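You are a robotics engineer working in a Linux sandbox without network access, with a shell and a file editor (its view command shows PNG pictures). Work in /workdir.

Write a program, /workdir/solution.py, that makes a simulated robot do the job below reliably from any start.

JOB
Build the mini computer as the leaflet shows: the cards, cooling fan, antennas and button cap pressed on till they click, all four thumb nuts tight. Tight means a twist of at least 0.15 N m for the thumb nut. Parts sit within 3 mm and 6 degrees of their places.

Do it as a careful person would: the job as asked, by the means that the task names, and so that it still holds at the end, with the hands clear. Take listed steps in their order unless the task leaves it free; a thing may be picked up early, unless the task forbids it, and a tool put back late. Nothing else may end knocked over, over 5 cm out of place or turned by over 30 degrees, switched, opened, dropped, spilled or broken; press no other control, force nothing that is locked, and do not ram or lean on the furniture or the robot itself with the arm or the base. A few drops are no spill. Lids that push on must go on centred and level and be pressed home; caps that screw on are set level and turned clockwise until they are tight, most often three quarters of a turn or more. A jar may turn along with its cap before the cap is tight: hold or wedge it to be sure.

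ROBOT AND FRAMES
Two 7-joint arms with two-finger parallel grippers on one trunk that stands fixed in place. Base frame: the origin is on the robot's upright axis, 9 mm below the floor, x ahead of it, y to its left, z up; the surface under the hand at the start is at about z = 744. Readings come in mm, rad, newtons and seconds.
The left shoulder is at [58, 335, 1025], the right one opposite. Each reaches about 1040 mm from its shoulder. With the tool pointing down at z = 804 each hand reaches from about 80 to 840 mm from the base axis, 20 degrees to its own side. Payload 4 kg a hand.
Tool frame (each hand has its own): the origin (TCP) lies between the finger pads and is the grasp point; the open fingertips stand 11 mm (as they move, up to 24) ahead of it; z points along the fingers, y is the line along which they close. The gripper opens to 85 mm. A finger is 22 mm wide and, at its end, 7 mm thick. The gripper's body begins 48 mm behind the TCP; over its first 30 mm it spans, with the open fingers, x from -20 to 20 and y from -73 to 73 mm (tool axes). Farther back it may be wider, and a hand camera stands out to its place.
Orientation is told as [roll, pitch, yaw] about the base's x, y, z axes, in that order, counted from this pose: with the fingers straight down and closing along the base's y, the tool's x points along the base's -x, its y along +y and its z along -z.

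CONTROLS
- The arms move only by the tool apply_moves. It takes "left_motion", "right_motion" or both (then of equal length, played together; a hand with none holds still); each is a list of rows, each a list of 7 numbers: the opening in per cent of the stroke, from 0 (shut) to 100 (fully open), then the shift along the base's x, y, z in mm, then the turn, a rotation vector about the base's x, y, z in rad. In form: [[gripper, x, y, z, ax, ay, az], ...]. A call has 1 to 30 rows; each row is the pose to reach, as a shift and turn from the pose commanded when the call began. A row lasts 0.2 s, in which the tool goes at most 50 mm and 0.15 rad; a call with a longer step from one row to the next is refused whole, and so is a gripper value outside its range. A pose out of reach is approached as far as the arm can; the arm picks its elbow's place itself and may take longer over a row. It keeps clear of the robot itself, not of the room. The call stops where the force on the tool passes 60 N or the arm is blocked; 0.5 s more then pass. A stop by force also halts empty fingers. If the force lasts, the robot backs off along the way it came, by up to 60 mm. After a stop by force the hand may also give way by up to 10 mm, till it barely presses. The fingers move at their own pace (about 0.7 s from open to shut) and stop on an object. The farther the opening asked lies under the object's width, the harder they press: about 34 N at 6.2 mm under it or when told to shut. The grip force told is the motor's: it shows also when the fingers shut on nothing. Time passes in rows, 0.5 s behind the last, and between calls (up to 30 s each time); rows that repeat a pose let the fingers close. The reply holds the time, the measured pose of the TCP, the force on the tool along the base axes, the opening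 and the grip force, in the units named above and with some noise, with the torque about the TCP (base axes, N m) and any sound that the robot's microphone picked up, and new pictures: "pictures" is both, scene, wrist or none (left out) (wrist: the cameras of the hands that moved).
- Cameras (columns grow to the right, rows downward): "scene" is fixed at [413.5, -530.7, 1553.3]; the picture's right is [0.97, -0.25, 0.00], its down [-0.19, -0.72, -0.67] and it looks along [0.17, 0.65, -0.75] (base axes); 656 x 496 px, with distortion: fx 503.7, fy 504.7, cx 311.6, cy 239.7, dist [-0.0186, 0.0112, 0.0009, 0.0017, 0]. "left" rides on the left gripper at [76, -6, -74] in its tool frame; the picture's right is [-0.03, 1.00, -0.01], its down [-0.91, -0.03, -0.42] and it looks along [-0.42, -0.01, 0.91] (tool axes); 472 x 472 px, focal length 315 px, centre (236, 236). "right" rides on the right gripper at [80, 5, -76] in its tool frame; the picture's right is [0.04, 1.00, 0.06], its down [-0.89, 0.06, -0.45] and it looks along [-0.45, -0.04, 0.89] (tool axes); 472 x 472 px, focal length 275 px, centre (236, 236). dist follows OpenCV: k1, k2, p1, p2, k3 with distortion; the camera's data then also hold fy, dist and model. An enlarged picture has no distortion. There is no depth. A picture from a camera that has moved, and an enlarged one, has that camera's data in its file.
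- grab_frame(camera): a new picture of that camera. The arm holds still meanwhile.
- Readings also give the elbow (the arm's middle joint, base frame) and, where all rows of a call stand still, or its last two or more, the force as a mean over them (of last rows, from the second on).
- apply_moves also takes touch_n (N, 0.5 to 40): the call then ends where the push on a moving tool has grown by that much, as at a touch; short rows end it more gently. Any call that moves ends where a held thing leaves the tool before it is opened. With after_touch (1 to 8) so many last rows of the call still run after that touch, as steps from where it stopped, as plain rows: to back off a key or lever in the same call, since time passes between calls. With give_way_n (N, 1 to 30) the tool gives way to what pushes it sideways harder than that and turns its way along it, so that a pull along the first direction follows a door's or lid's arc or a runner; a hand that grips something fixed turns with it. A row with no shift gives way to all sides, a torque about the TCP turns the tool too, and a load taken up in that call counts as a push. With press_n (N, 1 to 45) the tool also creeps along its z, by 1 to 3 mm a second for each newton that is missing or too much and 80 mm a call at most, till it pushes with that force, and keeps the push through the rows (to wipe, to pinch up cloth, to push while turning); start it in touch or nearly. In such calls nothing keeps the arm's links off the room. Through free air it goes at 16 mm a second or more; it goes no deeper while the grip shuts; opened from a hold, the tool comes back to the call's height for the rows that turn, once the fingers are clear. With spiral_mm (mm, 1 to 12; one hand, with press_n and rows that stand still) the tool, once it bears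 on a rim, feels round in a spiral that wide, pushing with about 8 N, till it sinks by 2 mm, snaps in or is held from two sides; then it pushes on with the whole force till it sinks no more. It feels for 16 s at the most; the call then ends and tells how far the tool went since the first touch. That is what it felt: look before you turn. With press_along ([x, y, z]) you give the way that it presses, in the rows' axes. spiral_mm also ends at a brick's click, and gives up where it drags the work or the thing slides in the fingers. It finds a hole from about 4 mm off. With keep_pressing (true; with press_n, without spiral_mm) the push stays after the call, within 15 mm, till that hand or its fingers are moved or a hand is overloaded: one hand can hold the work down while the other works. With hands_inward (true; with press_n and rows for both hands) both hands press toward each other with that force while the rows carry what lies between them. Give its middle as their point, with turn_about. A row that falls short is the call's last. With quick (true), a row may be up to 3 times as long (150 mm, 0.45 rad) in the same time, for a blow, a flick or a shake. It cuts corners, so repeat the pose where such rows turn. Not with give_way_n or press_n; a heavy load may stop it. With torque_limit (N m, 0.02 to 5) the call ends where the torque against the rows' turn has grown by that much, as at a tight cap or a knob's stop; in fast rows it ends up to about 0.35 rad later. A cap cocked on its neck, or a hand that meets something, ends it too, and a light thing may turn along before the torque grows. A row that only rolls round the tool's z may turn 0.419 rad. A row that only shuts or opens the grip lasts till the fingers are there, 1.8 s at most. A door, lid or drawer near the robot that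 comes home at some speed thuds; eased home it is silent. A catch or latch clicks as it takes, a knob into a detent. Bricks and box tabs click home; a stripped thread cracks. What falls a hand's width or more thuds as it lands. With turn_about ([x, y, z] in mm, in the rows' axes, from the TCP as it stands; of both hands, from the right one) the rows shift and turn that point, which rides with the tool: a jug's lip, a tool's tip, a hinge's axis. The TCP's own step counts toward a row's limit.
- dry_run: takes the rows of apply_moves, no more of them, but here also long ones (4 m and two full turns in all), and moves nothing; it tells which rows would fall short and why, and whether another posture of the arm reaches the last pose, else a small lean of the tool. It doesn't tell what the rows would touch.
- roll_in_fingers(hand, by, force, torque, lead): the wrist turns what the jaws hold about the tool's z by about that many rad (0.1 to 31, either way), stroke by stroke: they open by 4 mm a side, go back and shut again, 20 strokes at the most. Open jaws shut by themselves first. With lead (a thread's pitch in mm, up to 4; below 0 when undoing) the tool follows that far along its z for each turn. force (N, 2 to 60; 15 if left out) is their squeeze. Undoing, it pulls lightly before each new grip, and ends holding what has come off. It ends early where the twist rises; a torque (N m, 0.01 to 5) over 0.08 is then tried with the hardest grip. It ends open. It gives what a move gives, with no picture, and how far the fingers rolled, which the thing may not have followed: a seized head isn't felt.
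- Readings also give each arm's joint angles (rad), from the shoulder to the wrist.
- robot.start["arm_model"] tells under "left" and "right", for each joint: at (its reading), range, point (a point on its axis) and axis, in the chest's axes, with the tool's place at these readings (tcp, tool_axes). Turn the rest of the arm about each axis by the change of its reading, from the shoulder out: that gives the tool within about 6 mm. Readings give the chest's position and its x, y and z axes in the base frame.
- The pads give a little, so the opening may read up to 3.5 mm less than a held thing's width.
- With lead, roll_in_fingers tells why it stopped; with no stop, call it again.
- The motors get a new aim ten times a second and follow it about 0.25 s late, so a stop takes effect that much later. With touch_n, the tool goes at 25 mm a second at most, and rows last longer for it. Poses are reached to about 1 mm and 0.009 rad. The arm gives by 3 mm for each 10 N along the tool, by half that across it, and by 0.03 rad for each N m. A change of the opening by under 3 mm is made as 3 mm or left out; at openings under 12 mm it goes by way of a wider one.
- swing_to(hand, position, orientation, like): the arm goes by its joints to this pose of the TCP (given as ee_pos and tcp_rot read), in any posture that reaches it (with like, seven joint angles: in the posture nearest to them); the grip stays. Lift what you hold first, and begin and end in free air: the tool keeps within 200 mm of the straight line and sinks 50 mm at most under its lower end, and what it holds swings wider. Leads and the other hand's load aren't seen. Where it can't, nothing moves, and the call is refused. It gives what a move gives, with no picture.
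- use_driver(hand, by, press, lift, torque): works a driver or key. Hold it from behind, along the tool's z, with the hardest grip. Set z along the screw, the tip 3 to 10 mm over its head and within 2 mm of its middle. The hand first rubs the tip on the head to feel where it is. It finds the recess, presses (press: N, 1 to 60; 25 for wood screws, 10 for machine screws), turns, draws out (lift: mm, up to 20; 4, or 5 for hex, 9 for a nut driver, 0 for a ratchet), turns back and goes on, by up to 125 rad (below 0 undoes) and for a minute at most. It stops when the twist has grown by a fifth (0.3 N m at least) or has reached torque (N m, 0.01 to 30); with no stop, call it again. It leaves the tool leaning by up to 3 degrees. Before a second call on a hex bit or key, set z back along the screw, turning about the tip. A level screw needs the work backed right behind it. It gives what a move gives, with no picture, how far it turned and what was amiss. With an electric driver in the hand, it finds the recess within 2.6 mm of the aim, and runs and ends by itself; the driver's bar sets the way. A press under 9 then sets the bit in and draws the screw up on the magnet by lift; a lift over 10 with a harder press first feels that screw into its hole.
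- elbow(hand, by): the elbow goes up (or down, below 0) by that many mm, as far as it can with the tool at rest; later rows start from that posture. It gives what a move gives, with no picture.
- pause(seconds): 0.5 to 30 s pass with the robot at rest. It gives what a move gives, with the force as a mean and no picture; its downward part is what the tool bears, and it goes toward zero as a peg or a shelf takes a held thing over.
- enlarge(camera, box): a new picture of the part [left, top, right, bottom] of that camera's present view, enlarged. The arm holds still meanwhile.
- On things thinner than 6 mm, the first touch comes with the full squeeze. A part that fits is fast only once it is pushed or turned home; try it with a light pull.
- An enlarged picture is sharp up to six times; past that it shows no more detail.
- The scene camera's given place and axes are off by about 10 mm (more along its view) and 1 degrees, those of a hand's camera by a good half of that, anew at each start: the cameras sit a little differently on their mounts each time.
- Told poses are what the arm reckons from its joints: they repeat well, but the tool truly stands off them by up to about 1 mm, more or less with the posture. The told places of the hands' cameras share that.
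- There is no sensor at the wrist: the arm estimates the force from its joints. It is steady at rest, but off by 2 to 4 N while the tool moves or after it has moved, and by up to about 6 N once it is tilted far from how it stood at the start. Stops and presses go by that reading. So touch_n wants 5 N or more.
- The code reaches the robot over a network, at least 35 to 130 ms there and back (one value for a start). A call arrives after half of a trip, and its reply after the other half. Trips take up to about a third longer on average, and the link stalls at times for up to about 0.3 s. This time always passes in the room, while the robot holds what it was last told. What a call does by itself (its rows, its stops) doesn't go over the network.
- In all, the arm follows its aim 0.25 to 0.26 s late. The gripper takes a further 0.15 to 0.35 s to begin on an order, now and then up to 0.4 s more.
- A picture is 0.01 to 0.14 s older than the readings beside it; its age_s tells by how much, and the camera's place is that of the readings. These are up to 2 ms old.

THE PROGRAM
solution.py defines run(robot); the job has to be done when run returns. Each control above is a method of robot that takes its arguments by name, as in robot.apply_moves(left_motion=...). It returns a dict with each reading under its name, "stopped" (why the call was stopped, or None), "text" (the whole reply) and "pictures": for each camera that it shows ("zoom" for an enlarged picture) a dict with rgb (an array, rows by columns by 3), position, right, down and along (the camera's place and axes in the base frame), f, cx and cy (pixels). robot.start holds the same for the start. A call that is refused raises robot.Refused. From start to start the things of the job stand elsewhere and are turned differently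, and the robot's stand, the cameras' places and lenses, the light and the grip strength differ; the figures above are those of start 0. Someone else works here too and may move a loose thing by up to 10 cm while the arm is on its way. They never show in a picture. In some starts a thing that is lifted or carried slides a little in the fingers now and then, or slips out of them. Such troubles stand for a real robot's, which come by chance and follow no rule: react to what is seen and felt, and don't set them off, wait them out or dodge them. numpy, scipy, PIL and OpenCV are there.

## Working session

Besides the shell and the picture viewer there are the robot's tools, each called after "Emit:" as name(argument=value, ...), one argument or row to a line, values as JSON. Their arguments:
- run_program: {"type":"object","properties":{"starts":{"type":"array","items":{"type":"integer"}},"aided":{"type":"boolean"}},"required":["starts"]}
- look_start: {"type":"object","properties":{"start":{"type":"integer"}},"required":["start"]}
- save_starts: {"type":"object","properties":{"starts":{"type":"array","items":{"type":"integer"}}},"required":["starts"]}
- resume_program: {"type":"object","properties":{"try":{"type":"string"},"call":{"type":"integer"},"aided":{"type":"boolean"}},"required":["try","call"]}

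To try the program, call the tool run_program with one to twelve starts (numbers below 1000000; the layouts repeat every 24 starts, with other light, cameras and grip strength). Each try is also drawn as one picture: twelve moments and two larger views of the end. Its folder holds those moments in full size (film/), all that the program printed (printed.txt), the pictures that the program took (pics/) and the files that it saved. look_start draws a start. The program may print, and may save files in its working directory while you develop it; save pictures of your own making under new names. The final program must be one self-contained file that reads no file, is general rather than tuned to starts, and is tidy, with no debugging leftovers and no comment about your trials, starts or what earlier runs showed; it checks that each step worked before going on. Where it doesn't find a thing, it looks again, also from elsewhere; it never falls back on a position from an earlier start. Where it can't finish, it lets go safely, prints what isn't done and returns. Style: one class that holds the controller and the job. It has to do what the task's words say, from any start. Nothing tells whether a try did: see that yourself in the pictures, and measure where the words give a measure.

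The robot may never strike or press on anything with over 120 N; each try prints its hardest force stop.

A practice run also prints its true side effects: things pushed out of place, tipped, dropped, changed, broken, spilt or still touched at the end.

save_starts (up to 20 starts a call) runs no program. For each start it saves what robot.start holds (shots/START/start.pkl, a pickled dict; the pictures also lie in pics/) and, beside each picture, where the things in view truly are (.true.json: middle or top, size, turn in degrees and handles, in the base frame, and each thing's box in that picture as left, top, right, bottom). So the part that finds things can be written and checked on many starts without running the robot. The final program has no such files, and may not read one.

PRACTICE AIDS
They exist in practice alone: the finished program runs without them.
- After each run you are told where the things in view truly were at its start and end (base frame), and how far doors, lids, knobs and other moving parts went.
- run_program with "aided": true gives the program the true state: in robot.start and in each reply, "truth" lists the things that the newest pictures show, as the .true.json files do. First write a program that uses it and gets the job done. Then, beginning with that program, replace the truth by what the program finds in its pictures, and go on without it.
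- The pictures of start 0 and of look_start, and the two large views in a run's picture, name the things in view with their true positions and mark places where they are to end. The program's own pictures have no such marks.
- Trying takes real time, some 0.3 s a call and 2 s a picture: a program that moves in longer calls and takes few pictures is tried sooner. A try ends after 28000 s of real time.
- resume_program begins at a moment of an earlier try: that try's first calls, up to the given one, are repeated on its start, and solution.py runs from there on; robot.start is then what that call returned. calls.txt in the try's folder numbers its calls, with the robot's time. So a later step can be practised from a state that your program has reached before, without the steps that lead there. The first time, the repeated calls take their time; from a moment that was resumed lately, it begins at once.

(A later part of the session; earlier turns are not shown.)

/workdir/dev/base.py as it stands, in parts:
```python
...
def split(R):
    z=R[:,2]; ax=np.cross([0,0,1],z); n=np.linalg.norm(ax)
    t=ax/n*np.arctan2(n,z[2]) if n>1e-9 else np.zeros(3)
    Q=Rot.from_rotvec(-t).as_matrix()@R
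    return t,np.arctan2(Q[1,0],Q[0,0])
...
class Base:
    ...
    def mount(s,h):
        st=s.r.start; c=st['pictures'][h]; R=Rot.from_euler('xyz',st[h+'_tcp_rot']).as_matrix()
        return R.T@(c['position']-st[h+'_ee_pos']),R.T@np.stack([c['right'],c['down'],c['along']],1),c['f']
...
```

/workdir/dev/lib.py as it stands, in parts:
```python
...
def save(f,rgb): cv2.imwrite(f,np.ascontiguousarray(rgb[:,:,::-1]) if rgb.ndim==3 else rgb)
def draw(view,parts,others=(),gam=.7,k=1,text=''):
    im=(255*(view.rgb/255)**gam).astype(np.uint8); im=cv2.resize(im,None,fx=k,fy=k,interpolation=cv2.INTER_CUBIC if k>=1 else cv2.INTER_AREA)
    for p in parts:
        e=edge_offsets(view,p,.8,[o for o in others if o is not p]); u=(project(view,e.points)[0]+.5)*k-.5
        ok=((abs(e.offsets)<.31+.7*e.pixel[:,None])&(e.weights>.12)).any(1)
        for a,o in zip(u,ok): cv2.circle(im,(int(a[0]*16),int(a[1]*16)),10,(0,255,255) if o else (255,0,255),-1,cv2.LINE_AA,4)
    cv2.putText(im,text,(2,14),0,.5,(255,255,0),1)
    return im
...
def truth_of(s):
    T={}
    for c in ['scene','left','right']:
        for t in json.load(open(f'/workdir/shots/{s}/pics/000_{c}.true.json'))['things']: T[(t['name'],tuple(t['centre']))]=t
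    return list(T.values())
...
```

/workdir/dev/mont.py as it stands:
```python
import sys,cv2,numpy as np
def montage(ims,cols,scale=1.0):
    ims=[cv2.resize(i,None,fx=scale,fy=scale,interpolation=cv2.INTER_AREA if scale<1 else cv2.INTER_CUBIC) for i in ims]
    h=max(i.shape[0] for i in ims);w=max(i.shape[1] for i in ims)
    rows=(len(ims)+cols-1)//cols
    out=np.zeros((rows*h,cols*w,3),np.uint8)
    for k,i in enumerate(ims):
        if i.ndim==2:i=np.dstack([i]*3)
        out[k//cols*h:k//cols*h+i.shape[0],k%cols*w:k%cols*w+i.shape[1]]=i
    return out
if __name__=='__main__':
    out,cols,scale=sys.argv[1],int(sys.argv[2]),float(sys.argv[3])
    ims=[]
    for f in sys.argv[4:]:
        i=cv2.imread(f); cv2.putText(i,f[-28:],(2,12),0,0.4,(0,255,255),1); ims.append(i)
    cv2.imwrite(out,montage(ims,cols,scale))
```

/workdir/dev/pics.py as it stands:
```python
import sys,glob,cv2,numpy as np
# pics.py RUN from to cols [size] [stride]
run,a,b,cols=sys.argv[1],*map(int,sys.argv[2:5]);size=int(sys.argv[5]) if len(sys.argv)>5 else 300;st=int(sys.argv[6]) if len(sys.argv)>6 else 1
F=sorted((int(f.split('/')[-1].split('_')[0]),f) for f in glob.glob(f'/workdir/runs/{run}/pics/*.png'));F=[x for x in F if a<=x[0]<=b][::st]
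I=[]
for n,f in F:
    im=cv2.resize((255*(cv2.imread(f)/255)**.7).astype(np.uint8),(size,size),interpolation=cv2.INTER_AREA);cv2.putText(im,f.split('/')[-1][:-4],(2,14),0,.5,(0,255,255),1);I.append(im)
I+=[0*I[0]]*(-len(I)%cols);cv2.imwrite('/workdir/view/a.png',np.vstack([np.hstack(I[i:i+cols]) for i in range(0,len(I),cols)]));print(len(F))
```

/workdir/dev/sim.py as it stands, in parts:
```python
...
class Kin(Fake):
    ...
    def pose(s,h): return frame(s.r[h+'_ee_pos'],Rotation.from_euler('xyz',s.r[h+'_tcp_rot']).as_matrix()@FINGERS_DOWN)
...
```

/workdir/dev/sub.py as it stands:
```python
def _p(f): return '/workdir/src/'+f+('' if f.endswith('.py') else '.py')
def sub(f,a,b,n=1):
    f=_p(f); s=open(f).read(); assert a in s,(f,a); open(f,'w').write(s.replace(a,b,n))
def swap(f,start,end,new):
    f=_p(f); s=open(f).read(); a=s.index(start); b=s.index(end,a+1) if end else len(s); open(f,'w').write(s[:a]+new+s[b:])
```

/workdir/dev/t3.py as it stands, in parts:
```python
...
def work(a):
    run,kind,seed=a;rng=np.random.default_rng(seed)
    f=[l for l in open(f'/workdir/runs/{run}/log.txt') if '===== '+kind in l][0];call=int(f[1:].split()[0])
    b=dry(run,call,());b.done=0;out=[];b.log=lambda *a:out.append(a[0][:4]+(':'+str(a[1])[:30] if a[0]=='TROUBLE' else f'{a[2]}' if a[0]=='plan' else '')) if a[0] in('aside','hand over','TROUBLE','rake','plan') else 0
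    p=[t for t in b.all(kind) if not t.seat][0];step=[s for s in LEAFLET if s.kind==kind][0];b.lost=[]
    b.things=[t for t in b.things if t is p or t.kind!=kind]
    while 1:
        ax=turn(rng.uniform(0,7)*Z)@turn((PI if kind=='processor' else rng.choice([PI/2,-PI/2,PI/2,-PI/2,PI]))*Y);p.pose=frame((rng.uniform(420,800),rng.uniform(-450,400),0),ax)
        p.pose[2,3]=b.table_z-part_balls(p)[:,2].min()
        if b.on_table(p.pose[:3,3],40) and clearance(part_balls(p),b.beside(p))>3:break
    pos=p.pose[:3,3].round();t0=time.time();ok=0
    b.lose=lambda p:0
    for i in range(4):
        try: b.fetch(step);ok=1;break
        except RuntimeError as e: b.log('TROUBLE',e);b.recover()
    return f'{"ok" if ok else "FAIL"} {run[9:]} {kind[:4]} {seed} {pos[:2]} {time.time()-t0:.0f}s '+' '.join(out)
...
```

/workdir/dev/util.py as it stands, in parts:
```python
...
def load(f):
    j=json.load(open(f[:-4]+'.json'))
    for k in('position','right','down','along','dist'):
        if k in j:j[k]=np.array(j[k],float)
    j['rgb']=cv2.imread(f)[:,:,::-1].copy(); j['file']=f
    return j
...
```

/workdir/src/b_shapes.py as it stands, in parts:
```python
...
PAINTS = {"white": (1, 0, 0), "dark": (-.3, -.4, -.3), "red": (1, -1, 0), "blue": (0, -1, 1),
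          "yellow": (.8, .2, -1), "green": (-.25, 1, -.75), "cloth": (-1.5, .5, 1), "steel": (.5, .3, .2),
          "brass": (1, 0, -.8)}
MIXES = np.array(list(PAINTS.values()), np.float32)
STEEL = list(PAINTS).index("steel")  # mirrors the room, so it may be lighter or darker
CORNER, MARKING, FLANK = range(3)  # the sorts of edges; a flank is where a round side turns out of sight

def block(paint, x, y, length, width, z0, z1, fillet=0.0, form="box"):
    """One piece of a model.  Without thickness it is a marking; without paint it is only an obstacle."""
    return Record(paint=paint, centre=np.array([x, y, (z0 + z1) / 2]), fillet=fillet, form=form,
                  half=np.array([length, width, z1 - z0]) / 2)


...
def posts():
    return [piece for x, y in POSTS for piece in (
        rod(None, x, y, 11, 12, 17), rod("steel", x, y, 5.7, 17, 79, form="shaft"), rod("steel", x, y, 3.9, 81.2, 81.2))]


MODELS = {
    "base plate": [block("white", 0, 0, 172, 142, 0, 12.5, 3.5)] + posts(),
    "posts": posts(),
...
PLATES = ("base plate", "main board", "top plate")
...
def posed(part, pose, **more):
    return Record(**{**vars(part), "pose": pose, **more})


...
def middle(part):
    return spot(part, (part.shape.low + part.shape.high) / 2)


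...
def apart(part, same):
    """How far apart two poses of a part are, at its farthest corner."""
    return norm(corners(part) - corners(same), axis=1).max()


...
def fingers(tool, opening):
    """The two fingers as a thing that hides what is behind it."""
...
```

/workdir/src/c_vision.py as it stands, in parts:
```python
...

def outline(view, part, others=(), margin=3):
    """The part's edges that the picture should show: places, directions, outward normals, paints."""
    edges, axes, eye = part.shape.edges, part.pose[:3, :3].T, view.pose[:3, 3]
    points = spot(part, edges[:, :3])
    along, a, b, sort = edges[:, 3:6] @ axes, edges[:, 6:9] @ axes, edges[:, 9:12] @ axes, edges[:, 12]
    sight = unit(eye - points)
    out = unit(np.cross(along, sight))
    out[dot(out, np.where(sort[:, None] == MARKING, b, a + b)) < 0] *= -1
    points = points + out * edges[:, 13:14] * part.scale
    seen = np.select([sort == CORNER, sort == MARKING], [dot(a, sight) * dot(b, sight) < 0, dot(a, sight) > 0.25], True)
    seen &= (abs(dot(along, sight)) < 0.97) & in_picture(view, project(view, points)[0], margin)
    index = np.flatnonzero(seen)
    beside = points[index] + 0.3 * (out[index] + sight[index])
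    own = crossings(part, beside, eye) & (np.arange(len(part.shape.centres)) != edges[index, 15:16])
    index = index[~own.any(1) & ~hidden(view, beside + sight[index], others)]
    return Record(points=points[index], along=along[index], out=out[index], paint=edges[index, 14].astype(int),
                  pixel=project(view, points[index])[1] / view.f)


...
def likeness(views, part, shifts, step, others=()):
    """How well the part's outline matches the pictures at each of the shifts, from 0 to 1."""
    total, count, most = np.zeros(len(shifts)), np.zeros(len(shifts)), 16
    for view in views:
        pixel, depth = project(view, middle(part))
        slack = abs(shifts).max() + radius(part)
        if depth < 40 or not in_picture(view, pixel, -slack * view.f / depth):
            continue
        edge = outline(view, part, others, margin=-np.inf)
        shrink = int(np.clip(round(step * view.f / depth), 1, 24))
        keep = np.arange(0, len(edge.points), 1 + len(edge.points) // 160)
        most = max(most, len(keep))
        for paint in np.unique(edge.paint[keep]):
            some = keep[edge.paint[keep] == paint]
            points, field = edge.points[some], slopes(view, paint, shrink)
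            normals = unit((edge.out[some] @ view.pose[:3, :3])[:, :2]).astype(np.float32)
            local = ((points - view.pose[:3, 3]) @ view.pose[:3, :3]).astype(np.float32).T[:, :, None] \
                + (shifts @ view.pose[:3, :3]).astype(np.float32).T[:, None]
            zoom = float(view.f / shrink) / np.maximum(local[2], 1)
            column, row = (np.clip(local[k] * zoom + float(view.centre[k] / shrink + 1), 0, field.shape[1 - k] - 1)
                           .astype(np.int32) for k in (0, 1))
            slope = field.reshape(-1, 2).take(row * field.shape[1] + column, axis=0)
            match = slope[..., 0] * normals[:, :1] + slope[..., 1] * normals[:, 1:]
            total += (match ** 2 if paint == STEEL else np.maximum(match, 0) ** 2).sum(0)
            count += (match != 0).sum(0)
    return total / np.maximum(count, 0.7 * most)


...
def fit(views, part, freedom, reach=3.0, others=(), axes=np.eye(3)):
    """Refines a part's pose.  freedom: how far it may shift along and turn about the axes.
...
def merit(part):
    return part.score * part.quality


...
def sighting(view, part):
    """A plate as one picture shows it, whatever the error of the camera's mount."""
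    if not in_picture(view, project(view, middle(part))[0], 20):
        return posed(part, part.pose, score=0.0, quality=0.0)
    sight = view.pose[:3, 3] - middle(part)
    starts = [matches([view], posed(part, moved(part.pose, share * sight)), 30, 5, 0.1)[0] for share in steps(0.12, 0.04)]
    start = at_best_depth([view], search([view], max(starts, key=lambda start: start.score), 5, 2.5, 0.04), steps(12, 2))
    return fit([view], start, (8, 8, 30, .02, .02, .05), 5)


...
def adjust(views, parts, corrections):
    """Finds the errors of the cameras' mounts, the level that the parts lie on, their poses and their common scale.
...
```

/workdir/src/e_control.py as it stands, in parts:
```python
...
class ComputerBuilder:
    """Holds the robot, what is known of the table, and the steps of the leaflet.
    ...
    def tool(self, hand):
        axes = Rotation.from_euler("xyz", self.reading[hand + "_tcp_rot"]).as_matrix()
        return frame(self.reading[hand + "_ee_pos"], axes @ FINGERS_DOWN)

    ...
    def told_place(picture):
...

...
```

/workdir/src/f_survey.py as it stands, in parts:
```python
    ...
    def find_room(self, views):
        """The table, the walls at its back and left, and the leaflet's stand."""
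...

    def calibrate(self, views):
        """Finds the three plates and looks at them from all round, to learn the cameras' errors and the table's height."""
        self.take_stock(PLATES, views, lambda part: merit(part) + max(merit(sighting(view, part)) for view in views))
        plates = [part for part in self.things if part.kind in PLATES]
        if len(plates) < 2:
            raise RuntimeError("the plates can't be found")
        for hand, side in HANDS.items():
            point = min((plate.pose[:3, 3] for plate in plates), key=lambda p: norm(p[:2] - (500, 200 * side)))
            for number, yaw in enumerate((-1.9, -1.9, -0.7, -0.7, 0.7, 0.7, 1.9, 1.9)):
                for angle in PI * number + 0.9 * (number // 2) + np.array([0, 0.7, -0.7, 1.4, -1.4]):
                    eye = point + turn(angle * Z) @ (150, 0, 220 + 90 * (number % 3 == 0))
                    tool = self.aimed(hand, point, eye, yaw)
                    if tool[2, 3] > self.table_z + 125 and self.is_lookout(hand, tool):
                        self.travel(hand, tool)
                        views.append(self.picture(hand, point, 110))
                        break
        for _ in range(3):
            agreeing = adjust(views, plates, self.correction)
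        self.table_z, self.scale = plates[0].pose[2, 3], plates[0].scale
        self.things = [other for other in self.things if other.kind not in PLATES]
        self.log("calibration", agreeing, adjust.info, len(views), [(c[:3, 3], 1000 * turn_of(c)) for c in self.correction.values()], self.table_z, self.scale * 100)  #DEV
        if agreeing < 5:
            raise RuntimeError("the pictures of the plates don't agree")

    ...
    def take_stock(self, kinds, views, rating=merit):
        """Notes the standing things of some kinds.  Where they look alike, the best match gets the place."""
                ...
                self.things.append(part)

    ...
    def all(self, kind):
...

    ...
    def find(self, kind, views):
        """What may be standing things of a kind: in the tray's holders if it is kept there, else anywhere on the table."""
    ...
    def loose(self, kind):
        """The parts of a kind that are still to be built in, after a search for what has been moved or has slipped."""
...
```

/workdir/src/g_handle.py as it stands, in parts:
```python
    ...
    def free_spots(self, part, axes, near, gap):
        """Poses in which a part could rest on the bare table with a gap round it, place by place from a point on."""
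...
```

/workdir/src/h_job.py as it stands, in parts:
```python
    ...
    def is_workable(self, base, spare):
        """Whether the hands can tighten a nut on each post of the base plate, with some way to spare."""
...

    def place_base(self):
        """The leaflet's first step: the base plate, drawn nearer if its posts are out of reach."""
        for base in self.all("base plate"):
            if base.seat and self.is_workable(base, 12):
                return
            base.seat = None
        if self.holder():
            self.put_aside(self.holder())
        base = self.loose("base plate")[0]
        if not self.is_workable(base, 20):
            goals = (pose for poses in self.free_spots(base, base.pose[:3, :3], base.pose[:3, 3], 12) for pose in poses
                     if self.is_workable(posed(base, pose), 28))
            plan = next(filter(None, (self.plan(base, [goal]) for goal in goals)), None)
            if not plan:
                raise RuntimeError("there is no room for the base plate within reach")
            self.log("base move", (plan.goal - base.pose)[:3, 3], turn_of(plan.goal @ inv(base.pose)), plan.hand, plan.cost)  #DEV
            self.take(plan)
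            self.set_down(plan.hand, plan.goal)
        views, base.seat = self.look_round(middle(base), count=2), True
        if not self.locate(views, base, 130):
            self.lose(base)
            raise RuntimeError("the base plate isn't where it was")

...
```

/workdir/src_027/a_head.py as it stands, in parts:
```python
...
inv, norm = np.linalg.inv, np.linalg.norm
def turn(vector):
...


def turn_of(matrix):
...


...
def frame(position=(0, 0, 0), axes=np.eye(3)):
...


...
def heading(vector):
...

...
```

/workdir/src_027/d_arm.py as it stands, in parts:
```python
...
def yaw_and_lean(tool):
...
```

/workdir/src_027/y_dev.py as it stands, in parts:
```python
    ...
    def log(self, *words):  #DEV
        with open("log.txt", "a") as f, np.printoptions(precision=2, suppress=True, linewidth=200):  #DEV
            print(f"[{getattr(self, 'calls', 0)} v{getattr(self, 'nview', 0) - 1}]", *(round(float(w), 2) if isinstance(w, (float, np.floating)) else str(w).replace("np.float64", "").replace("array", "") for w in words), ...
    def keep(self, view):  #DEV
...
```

View /workdir/view/a.png

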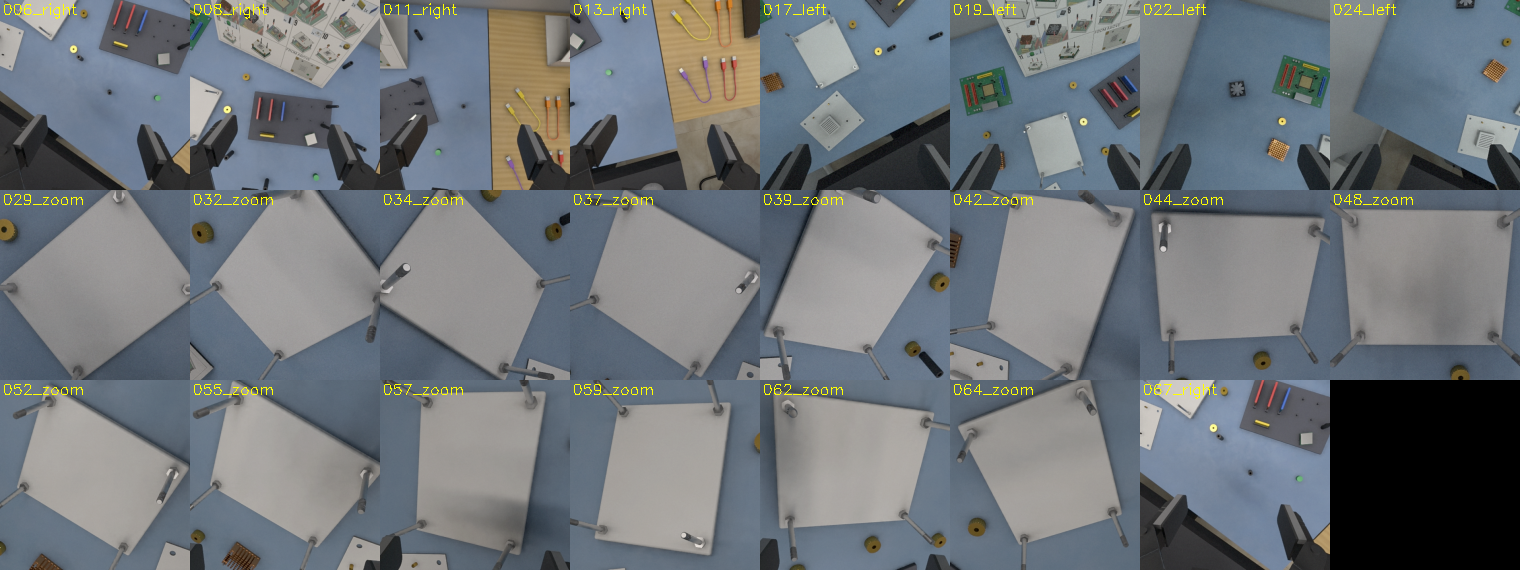

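```bash
cd /workdir/dev; cat > rep.py <<'E'
# views from the pics/ of a run without dev logs
from lib import *
class Fk:
    def __init__(s,n): s.start=pickle.load(open(f'/workdir/shots/{n}/start.pkl','rb'))
def builder(run):
    b=ComputerBuilder(Fk(int(run.split('start')[1])));b.log=lambda *a:print(*[str(x).replace('np.float64','') for x in a]);return b
def pic_views(b,run,a,z,hand_of):
    F=sorted((int(f.split('/')[-1].split('_')[0]),f) for f in glob.glob(f'/workdir/runs/{run}/pics/*.png'));V=[]
    for n,f in F:
        if a<=n<=z:
            j=json.load(open(f[:-3]+'json'));h=f.split('_')[-1][:-4];zoom=h=='zoom';h=hand_of(n) if zoom else h;told=b.told_place(j);tool=told@inv(b.mount[h])
            V.append(Record(n=n,zoom=zoom,hand=h,rgb=np.ascontiguousarray(cv2.imread(f)[:,:,::-1]),f=j['f'],centre=np.array([j['cx'],j['cy']]),told=told,pose=told@b.correction[h],tool=tool,blockers=[fingers(tool,85)],cache={}))
    return V
E
cat > t.py <<'E'
from rep import *
run='029_start244';b=builder(run);V=pic_views(b,run,1,64,lambda n:'left' if n<50 else 'right')
W=V[:8];b.find_room(W[:6])
for v in W: v.blockers,v.cache=v.blockers+b.all('leaflet'),{}
b.take_stock(PLATES,W,lambda part: merit(part)+max(merit(sighting(view,part)) for view in W))
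P=[p for p in b.things if p.kind in PLATES];print([(p.kind,p.pose[:3,3]) for p in P])
for i in range(3): print(adjust(V,P,b.correction),adjust.info,P[0].pose[2,3],P[0].scale,[(c[:3,3].round(1),(1000*turn_of(c)).round(1)) for c in b.correction.values()])
for v in V:
    for p in P:
        s=sighting(v,p)
        if s.quality>.2: print(v.n,v.hand,p.kind,round(s.quality,2),round(fit([v],p,[0]*6,1).quality,2),(s.pose-p.pose)[:3,3].round(1))
save('/workdir/view/a.png',np.hstack([draw(v,P) for v in V[-3:]]))
E
timeout 500 python3 -u t.py 2>&1 | cut -c1-260 | head -50
```

```text
stock top  0.76 base 0.65 main 0.63 base 0.20 top  0.16 base 0.15
[('top plate', array([376.392, 252.021, 736.   ])), ('base plate', array([571.602, 154.494, 736.   ])), ('main board', array([815.199, 322.253, 736.   ]))]
3 (19, 0.32, 0.94) 730.0274363185819 1.004229656764289 [(array([-0.7, -2.7, 10.9]), array([-4.8, -2. ,  3.5])), (array([ 1.3,  4.6, -5.6]), array([ 7.4, -0.5, -4.9]))]
4 (20, 0.33, 0.94) 730.0648670371564 1.004884018855669 [(array([-0.7, -2.7, 10.9]), array([-5. , -1.9,  3.6])), (array([ 1.6,  5.2, -5.5]), array([ 8.8, -1.2, -5. ]))]
4 (20, 0.33, 0.94) 730.0671740777506 1.0048922901366915 [(array([-0.7, -2.7, 10.9]), array([-5. , -1.9,  3.6])), (array([ 1.6,  5.2, -5.5]), array([ 8.8, -1.2, -5. ]))]
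17 left top plate 1.0 1.0 [ 0.4 -0.6  1.8]
17 left base plate 0.94 0.93 [ 0.2 -0.3 -0.1]
19 left base plate 0.92 0.9 [0.5 0.  0.2]
19 left main board 0.92 0.9 [-0.2 -0.2  1. ]
22 left main board 0.89 0.87 [ 0.  -0.4 -0.2]
24 left top plate 0.99 0.99 [0.3 0.4 0.8]
29 left base plate 1.0 0.91 [ 0.3 -0.6  0. ]
32 left base plate 0.95 0.96 [ 0.   0.  -0.2]
34 left base plate 0.97 0.63 [ 0.7 -0.2 -0.3]
37 left base plate 0.98 0.97 [-0.1 -0.4  0.1]
39 left base plate 0.98 0.94 [ 0.3 -0.4 -0.1]
42 left base plate 0.95 0.78 [-0.4 -0.4 -0.5]
44 left base plate 0.99 0.99 [ 0.3 -0.4 -0. ]
48 left base plate 0.99 0.79 [-0.2 -0.5 -0.8]
52 right base plate 0.98 0.79 [0.1 0.6 0.3]
55 right base plate 0.97 0.93 [-0.2  0.6 -0.4]
57 right base plate 1.0 0.95 [-0.2  0.5 -0.3]
59 right base plate 0.73 0.74 [-6.7 -5.5 10.7]
62 right base plate 0.98 0.78 [-0.3  0.5 -0.3]
64 right base plate 0.8 0.65 [ 1.2  0.7 -0.6]
```

View /workdir/view/a.png

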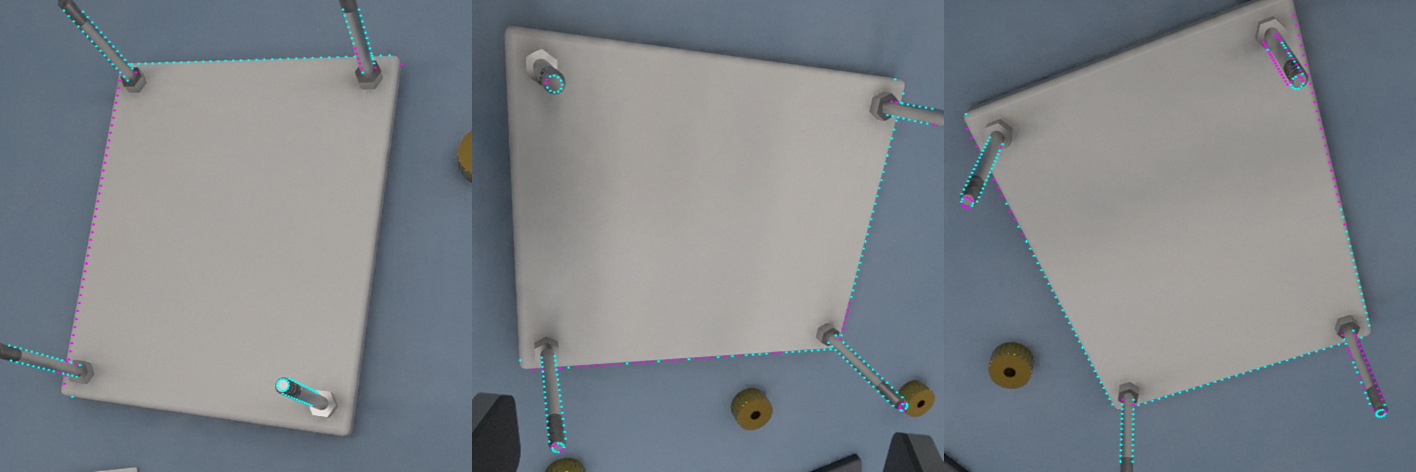

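```bash
cd /workdir; python3 dev/pics.py 029_start240 26 165 11 135; sed -n '112,150p' runs/029_start240/calls.txt | awk '{printf "%s:%s:%s ",$1,$2,substr($4,1,4)}'
```

```text
52
112:302.0:grab 113:306.8:appl 114:307.0:enla 115:310.6:appl 116:312.7:elbo 117:312.8:enla 118:315.7:appl 119:315.9:enla 120:319.8:appl 121:323.1:appl 122:323.2:grab 123:325.5:appl 124:325.7:grab 125:328.2:appl 126:328.3:grab 127:330.6:appl 128:330.7:grab 129:332.8:appl 130:336.1:appl 131:336.2:grab 132:338.6:appl 133:338.7:grab 134:341.6:appl 135:341.7:grab 136:344.0:appl 137:344.2:grab 138:355.6:appl 139:355.7:enla 140:359.3:appl 141:362.0:elbo 142:362.1:enla 143:365.0:appl 144:365.2:enla 145:369.1:appl 146:369.2:grab 147:372.3:appl 148:372.4:grab 149:375.7:appl 150:375.8:enla 
```

View /workdir/view/a.png

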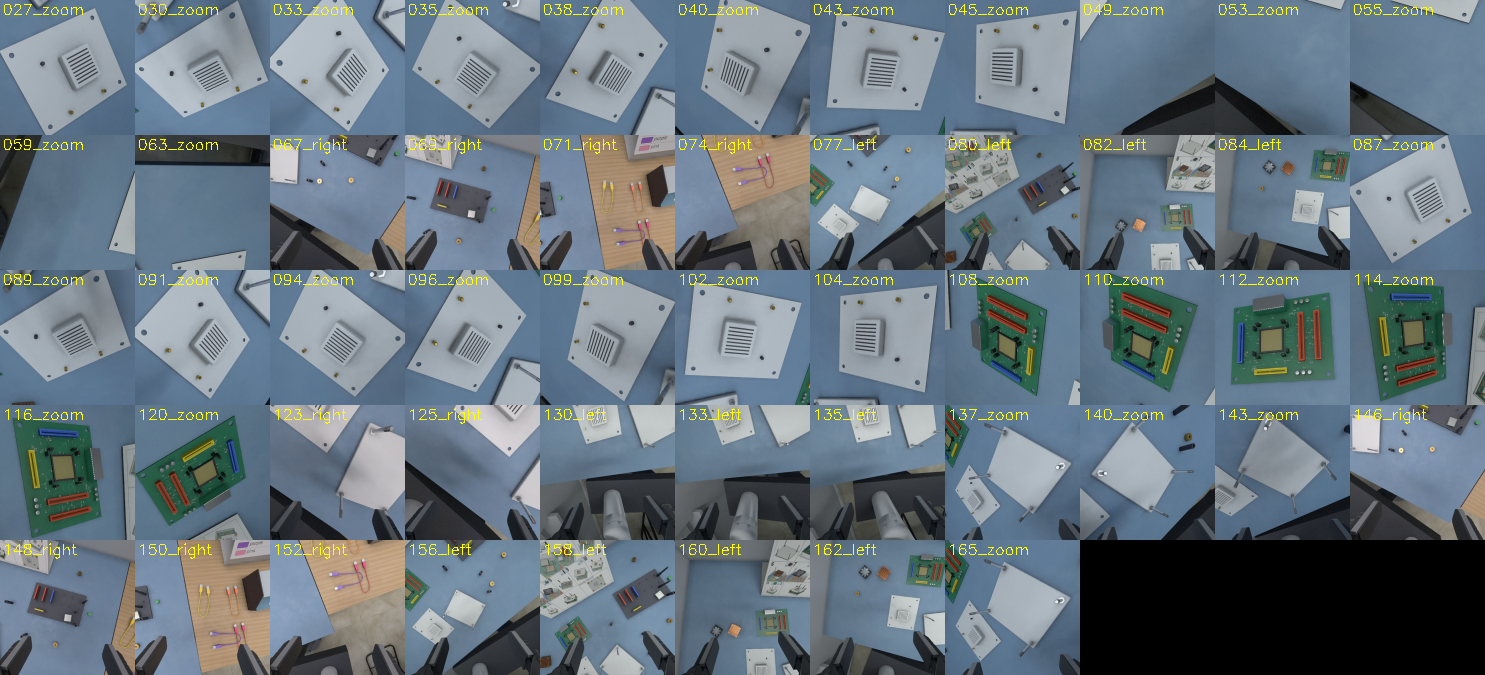

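```bash
cd /workdir/dev; cat > t.py <<'E'
from rep import *
ims=[]
for run in ('029_start240','029_start257'):
    b=builder(run);V=pic_views(b,run,1,40,lambda n:'left')
    W=V[:8];b.find_room(W[:6]);print('table',b.table.pose[:3,3],heading(b.table.pose[:3,0]),b.table.score,'leaflet',b.all('leaflet')[0].pose[:3,3],b.all('leaflet')[0].score)
    for v in W: v.blockers,v.cache=v.blockers+b.all('leaflet'),{}
    for k in PLATES:
        print(k,[(p.pose[:2,3].round().tolist(),round(p.score,2),round(p.quality,2),round(max(merit(sighting(v,p)) for v in W),2)) for p in b.find(k,W)])
    ims+=[draw(W[4],[b.table,b.all('leaflet')[0]]),draw(W[5],[b.table,b.all('leaflet')[0]])]
save('/workdir/view/a.png',cv2.resize(np.hstack(ims),None,fx=.8,fy=.8))
E
timeout 500 python3 -u t.py 2>&1 | sed 's/np.float64//g' | cut -c1-300 | head -50
```

```text
table [594.864 239.68  736.   ] 0.12813574532802793 0.38103432258226205 leaflet [818.73  240.534 736.   ] 0.5519614703413369
base plate [([435.0, 385.0], (0.19), (0.22), (0.17)), ([261.0, 322.0], (0.25), (0.21), (0.1)), ([295.0, 139.0], (0.16), (0.2), (0.07)), ([783.0, 418.0], (0.13), (0.2), (0.03)), ([769.0, 332.0], (0.15), (0.24), (0.04)), ([724.0, -60.0], (0.18), (0.2), (0.08))]
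main board [([663.0, 361.0], (0.28), (0.37), (0.51)), ([723.0, 31.0], (0.08), (0.12), (0.02)), ([554.0, 598.0], (0.07), (0.1), (0.02))]
top plate [([435.0, 382.0], (0.3), (0.33), (0.6)), ([423.0, 180.0], (0.11), (0.1), (0.12)), ([180.0, 391.0], (0.09), (0.07), (0.01)), ([499.0, 397.0], (0.07), (0.08), (0.03)), ([729.0, 61.0], (0.11), (0.15), (0.03)), ([619.0, 525.0], (0.07), (0.11), (0.02))]
table [659.936 -21.92  736.   ] 0.03461329224445431 0.3065967255709123 leaflet [ 868.198 -124.425  736.   ] 0.3003168069210249
base plate [([644.0, 2.0], (0.17), (0.22), (0.1)), ([910.0, 193.0], (0.16), (0.19), (0.12)), ([346.0, 125.0], (0.09), (0.13), (0.06)), ([284.0, -392.0], (0.22), (0.25), (0.11)), ([283.0, 411.0], (0.13), (0.21), (0.07)), ([850.0, -275.0], (0.17), (0.32), (0.05))]
main board [([508.0, 177.0], (0.26), (0.33), (0.54)), ([773.0, -192.0], (0.09), (0.13), (0.02)), ([602.0, 189.0], (0.11), (0.16), (0.07))]
top plate [([889.0, 231.0], (0.26), (0.32), (0.59)), ([658.0, -6.0], (0.14), (0.15), (0.11)), ([265.0, 374.0], (0.11), (0.11), (0.02)), ([265.0, 197.0], (0.1), (0.13), (0.02)), ([238.0, 113.0], (0.08), (0.14), (0.03)), ([281.0, -325.0], (0.12), (0.12), (0.04))]
```

View /workdir/view/a.png

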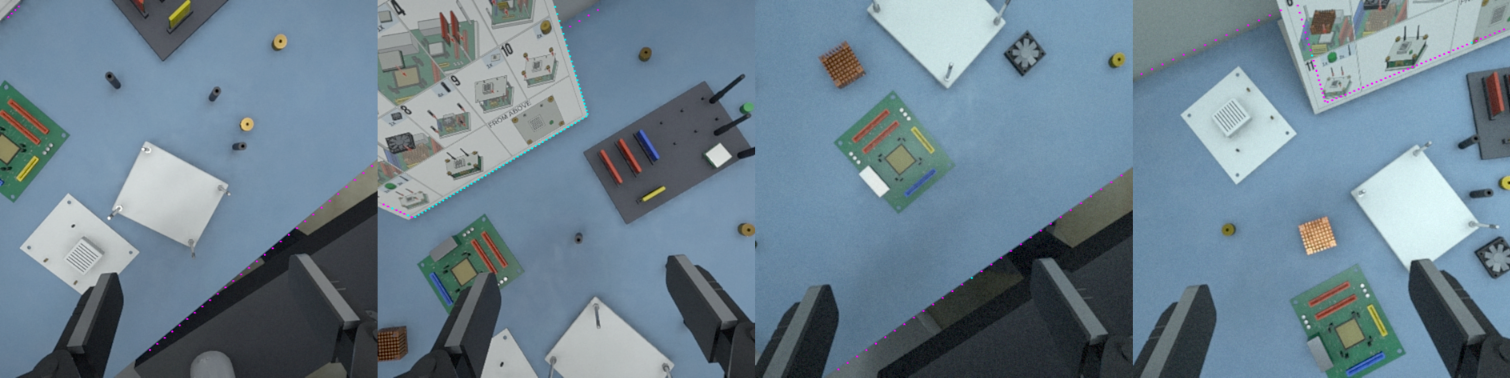

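Emit:
save_starts(
  starts=[242,248,250,255,259],
)

```text
shots/242: start.pkl, pics/000_scene.true.json, pics/000_right.true.json, pics/000_left.true.json
shots/248: start.pkl, pics/000_scene.true.json, pics/000_right.true.json, pics/000_left.true.json
shots/250: start.pkl, pics/000_scene.true.json, pics/000_right.true.json, pics/000_left.true.json
shots/255: start.pkl, pics/000_scene.true.json, pics/000_right.true.json, pics/000_left.true.json
shots/259: start.pkl, pics/000_scene.true.json, pics/000_right.true.json, pics/000_left.true.json
```

```bash
cd /workdir; cp -r src src_029; cd dev; cat > e.py <<'E'
from sub import *
sub('b_shapes','''          "brass": (1, 0, -.8)}''','''          "brass": (1, 0, -.8), "shading": (1, 0, 0)}''')
sub('b_shapes','''CORNER, MARKING, FLANK =''','''SHADING = list(PAINTS).index("shading")  # on a rounded edge; good enough to find a thing by, but not to measure it
CORNER, MARKING, FLANK =''')
sub('b_shapes','''[block("white", 0, 0, 172, 142, 0, 12.5, 3.5)] + posts()''','''[block("white", 0, 0, 172, 142, 0, 12.5, 3.5), block("shading", 0, 0, 169, 139, 12.5, 12.5)] + posts()''')
sub('c_vision','''def outline(view, part, others=(), margin=3):''','''def outline(view, part, others=(), margin=3, rough=False):''')
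sub('c_vision','''    index = np.flatnonzero(seen)
''','''    index = np.flatnonzero(seen & (rough | (edges[:, 14] != SHADING)))
''')
sub('c_vision','''margin=-np.inf)''','''margin=-np.inf, rough=True)''')
sub('c_vision','''    return fit([view], start, (8, 8, 30, .02, .02, .05), 5)
''','''    return max((fit([view], posed(start, pose), (8, 8, 30, .02, .02, .05), 5) for pose in (start.pose, part.pose)), key=merit)
''')
sub('f_survey','''agreeing < 5:''','''agreeing < max(5 - self.attempt, 3):''')
swap('h_job','''        base = self.loose("base plate")[0]
''','''            plan = next(filter''','''        base = self.loose("base plate")[0]
        flat = frame((*base.pose[:2, 3], self.table_z), turn(heading(base.pose[:3, 0]) * Z))
        if apart(base, posed(base, flat)) < 3.5 and self.is_workable(base, 20):
            base.pose = flat
        else:
            goals = (pose for poses in self.free_spots(base, flat[:3, :3], flat[:3, 3], 12) for pose in poses
                     if self.is_workable(posed(base, pose), 28))
''')
sub('h_job','''the base plate, drawn nearer if its posts are out of reach."""''','''the base plate, moved if its posts are out of reach or it doesn't lie flat."""''')
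E
python3 e.py; cat > t_sur.py <<'E'
# replays the first stock of plates in the uncalibrated overview
from rep import *
from multiprocessing import Pool
def work(run):
    n=int(run.split('start')[1]);b=builder(run);b.log=lambda *a:out.append(' '.join(a[1:]));out=[]
    W=[v for v in pic_views(b,run,1,40,lambda n:'left') if not v.zoom][:8];b.find_room(W[:6])
    for v in W: v.blockers,v.cache=v.blockers+b.all('leaflet'),{}
    b.take_stock(PLATES,W,lambda part: merit(part)+max(merit(sighting(view,part)) for view in W))
    T=truth_of(n);e=[(p.kind[:4],[round(norm(middle(p)[:2]-t['centre'][:2])) for t in T if t['name']==p.kind]) for p in b.things if p.kind in PLATES]
    return f'{run} {out[0]} {e}'
for s in Pool(2).imap(work,[d.split('/')[-1] for g in sys.argv[1:] for d in sorted(glob.glob('/workdir/runs/'+g))]): print(s)
E
timeout 570 python3 -u t_sur.py '029*' '026*' 2>&1 | cut -c1-200 | head -40
```

```text
029_start240 top  0.70 base 0.64 main 0.63 base 0.27 top  0.15 base 0.15 [('top ', [6]), ('base', [4]), ('main', [3])]
029_start242 base 0.80 top  0.79 main 0.71 base 0.46 top  0.30 base 0.26 [('base', [7]), ('top ', [7]), ('main', [4])]
029_start244 top  0.76 base 0.71 main 0.63 base 0.21 base 0.20 base 0.16 [('top ', [10]), ('base', [5]), ('main', [2])]
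029_start246 main 0.66 base 0.64 top  0.55 base 0.41 top  0.16 base 0.13 [('main', [3]), ('base', [7]), ('top ', [4])]
029_start248 top  0.75 base 0.75 main 0.65 base 0.35 base 0.18 top  0.15 [('top ', [8]), ('base', [4]), ('main', [7])]
029_start250 base 1.00 top  0.79 main 0.66 base 0.35 base 0.16 top  0.15 [('base', [2]), ('top ', [4]), ('main', [4])]
029_start253 top  0.79 main 0.74 base 0.64 base 0.30 base 0.18 main 0.16 [('top ', [7]), ('main', [9]), ('base', [3])]
029_start255 top  0.79 base 0.77 main 0.67 base 0.58 base 0.21 top  0.17 [('top ', [14]), ('base', [10]), ('main', [20])]
029_start257 top  0.67 main 0.63 base 0.59 base 0.26 base 0.16 base 0.15 [('top ', [10]), ('main', [8]), ('base', [9])]
029_start259 base 0.81 top  0.79 main 0.78 base 0.31 base 0.20 top  0.18 [('base', [3]), ('top ', [7]), ('main', [5])]
029_start261 top  0.82 base 0.82 main 0.74 base 0.45 base 0.18 top  0.16 [('top ', [7]), ('base', [7]), ('main', [8])]
029_start263 main 0.82 top  0.77 base 0.70 base 0.47 top  0.17 base 0.15 [('main', [7]), ('top ', [6]), ('base', [5])]
026_start1 top  0.79 base 0.69 main 0.57 base 0.36 top  0.16 base 0.13 [('top ', [6]), ('base', [7]), ('main', [3])]
026_start10 base 0.98 top  0.85 main 0.80 base 0.32 top  0.18 base 0.15 [('base', [6]), ('top ', [5]), ('main', [6])]
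026_start16 top  0.80 base 0.71 main 0.62 main 0.30 base 0.27 top  0.16 [('top ', [7]), ('base', [14]), ('main', [4])]
026_start17 base 0.74 main 0.66 top  0.56 base 0.25 top  0.15 base 0.11 [('base', [5]), ('main', [10]), ('top ', [13])]
026_start18 base 0.81 top  0.64 main 0.57 base 0.33 top  0.17 base 0.11 [('base', [4]), ('top ', [9]), ('main', [14])]
026_start19 top  1.08 main 0.78 base 0.77 base 0.35 base 0.23 top  0.21 [('top ', [4]), ('main', [7]), ('base', [6])]
026_start20 top  0.68 base 0.65 main 0.51 base 0.27 top  0.23 base 0.12 [('top ', [4]), ('base', [3]), ('main', [6])]
026_start21 base 0.67 top  0.65 main 0.64 base 0.39 top  0.18 base 0.13 [('base', [1]), ('top ', [5]), ('main', [7])]
026_start22 top  0.77 main 0.69 base 0.66 top  0.28 base 0.23 base 0.14 [('top ', [6]), ('main', [4]), ('base', [11])]
026_start23 main 0.71 base 0.66 top  0.65 base 0.56 base 0.26 base 0.16 [('main', [8]), ('base', [4]), ('top ', [2])]
026_start7 base 1.09 main 0.94 top  0.81 base 0.34 top  0.16 base 0.12 [('base', [2]), ('main', [3]), ('top ', [2])]
026_start9 base 0.81 main 0.72 top  0.68 base 0.24 top  0.19 base 0.17 [('base', [2]), ('main', [6]), ('top ', [4])]
```

```bash
cd /workdir; grep -n roll runs/029_start261/calls.txt | awk '{printf "%s %s; ",$1,$2}'; python3 dev/pics.py 029_start261 225 345 10 150
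```

```text
472:472 938.2; 473:473 1010.0; 474:474 1050.4; 513:513 1179.6; 514:514 1252.3; 515:515 1296.5; 534:534 1363.0; 574:574 1498.8; 575:575 1570.8; 576:576 1636.7; 665:665 1840.0; 666:666 1912.9; 667:667 1960.1; 32
```

View /workdir/view/a.png

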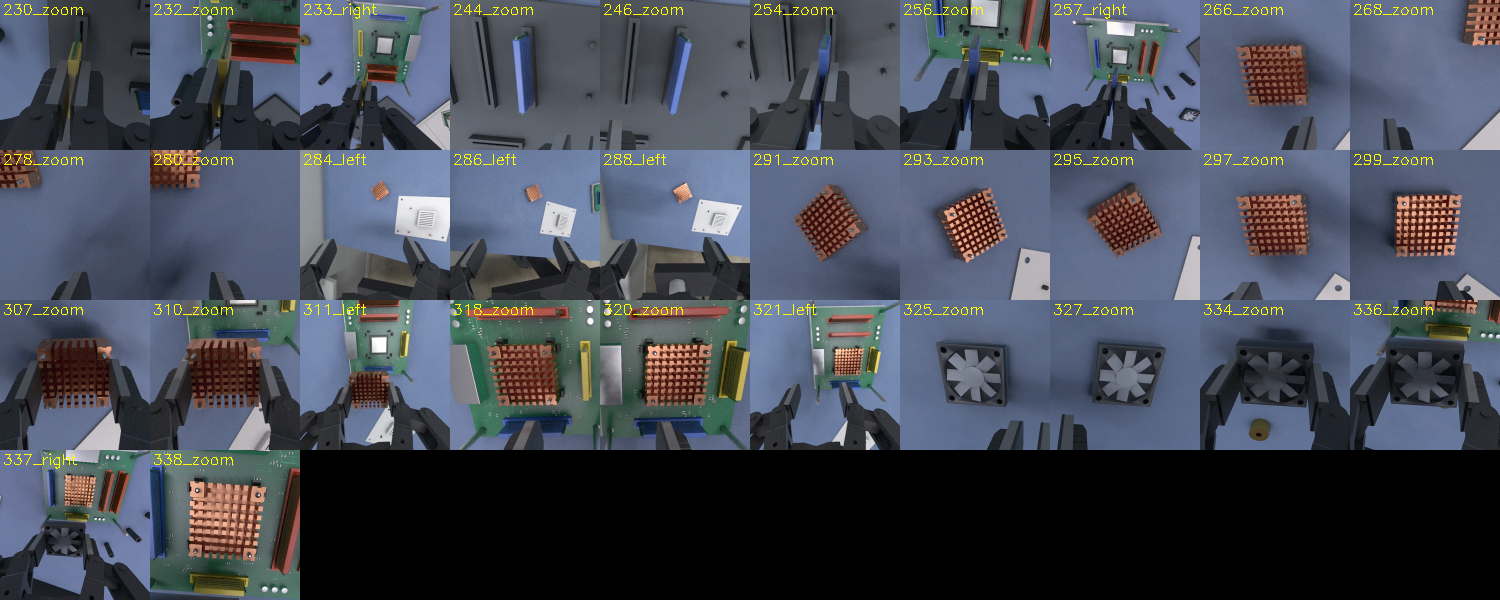

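```bash
cd /workdir; ls runs/029_start253/pics | tail -1; python3 dev/pics.py 029_start253 715 915 12 125
```

```text
945_right.png
55
```

View /workdir/view/a.png

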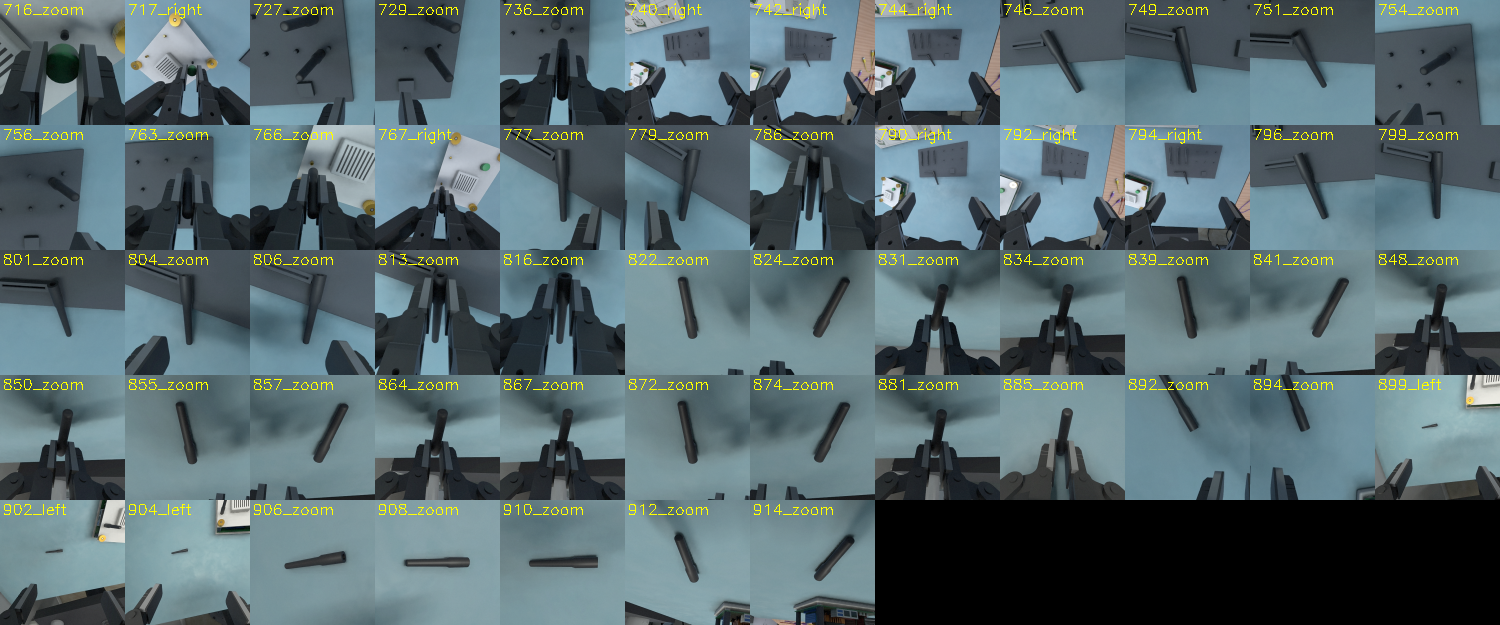

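```bash
cd /workdir/dev; cat > t.py <<'E'
from rep import *
run='029_start253';b=builder(run)
for h in ('left','right'):
  for v in pic_views(b,run,813,935,lambda n:h):
    if v.n in (813,816,831,834,848,850,864,867,881,885) or v.n>915:
        y,l=yaw_and_lean(v.tool);print(h,v.n,v.tool[:3,3].round(),round(y,2),l.round(2),round(v.f/b.focal[h]*1,3), round(236/(v.f/b.focal[h]),2))
E
python3 t.py | awk '{print}' | head -40
```

```text
left 813 [ 635. -410.  791.] -3.0 [ 0.04 -0.16  0.  ] 1.723 136.97
left 816 [467.  88. 787.] -2.18 [-0.03  0.04  0.  ] 1.738 135.77
left 831 [466.  90. 779.] 0.98 [ 0.47 -0.32  0.  ] 1.348 175.01
left 834 [450.  87. 780.] 2.55 [ 0.29  0.44 -0.  ] 1.356 173.99
left 848 [451.  86. 780.] 2.54 [ 0.32  0.47 -0.  ] 1.356 173.99
left 850 [450.  86. 781.] 2.55 [ 0.29  0.44 -0.  ] 1.364 173.02
left 864 [450.  86. 780.] 2.57 [ 0.31  0.48 -0.  ] 1.348 175.01
left 867 [449.  88. 781.] 2.55 [ 0.29  0.44 -0.  ] 1.356 173.99
left 881 [451.  85. 780.] 2.56 [ 0.31  0.47 -0.  ] 1.356 173.99
left 885 [532.  59. 784.] -1.93 [ 0.84 -0.26  0.  ] 1.38 170.99
left 921 [547. 107. 779.] -1.85 [-0.75  0.21  0.  ] 1.333 177.01
left 926 [588. 118. 783.] 1.15 [-0.76  0.34  0.  ] 1.333 177.01
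left 932 [597.  44. 847.] -2.37 [-0.06  0.08  0.  ] 1.909 123.65
left 934 [526. 114. 847.] -2.37 [-0.06  0.08  0.  ] 1.837 128.5
right 813 [ 648. -406.  790.] -2.98 [ 0.04 -0.26  0.  ] 2.089 112.98
right 816 [473.  99. 783.] -2.17 [ 0.04 -0.03  0.  ] 2.107 111.99
right 831 [462.  81. 770.] 1.0 [ 0.39 -0.25  0.  ] 1.635 144.35
right 834 [459.  83. 771.] 2.57 [ 0.23  0.36 -0.  ] 1.644 143.51
right 848 [460.  83. 771.] 2.56 [ 0.25  0.39 -0.  ] 1.644 143.51
right 850 [458.  82. 772.] 2.57 [ 0.22  0.37 -0.  ] 1.654 142.71
right 864 [459.  83. 771.] 2.59 [ 0.24  0.4  -0.  ] 1.635 144.35
right 867 [458.  84. 772.] 2.57 [ 0.22  0.36 -0.  ] 1.644 143.51
right 881 [459.  81. 771.] 2.58 [ 0.25  0.4  -0.  ] 1.644 143.51
right 885 [534.  69. 792.] -1.92 [ 0.93 -0.31  0.  ] 1.673 141.04
right 921 [548. 114. 768.] -1.83 [-0.66  0.17  0.  ] 1.616 146.0
right 926 [585. 107. 790.] 1.16 [-0.85  0.4   0.  ] 1.616 146.0
right 932 [605.  54. 843.] -2.35 [-0.01 -0.    0.  ] 2.314 101.99
right 934 [533. 124. 843.] -2.36 [ 0.  0. -0.] 2.227 105.99
```

```bash
cd /workdir/dev; sed -i 's/rng.choice(\[PI\/2,-PI\/2,PI\/2,-PI\/2,PI\])/rng.choice([PI\/2,-PI\/2,PI\/2,-PI\/2,PI\/2 if kind in ("antenna",*ENDS_ALIKE) else PI])/' t3.py; timeout 570 python3 -u t3.py antenna 15 > /tmp/t3a.txt 2>&1; cut -c1-170 /tmp/t3a.txt | awk '{$2="";$3="";$4="";print}' | sed 's/\[.*\] [0-9]*s//' | sort | uniq -c | sort -rn | head -20
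```

```text
     24 ok     plan0 asid plan0 asid plan2
     22 ok     plan0 asid plan2
      1 ok     plan0 TROU:there is no place to set the a asid plan2
      1 FAIL     TROU:neither hand can take the ante TROU:neither hand can take the ante TROU:neither hand can take the ante TROU:neither hand can take the an
```

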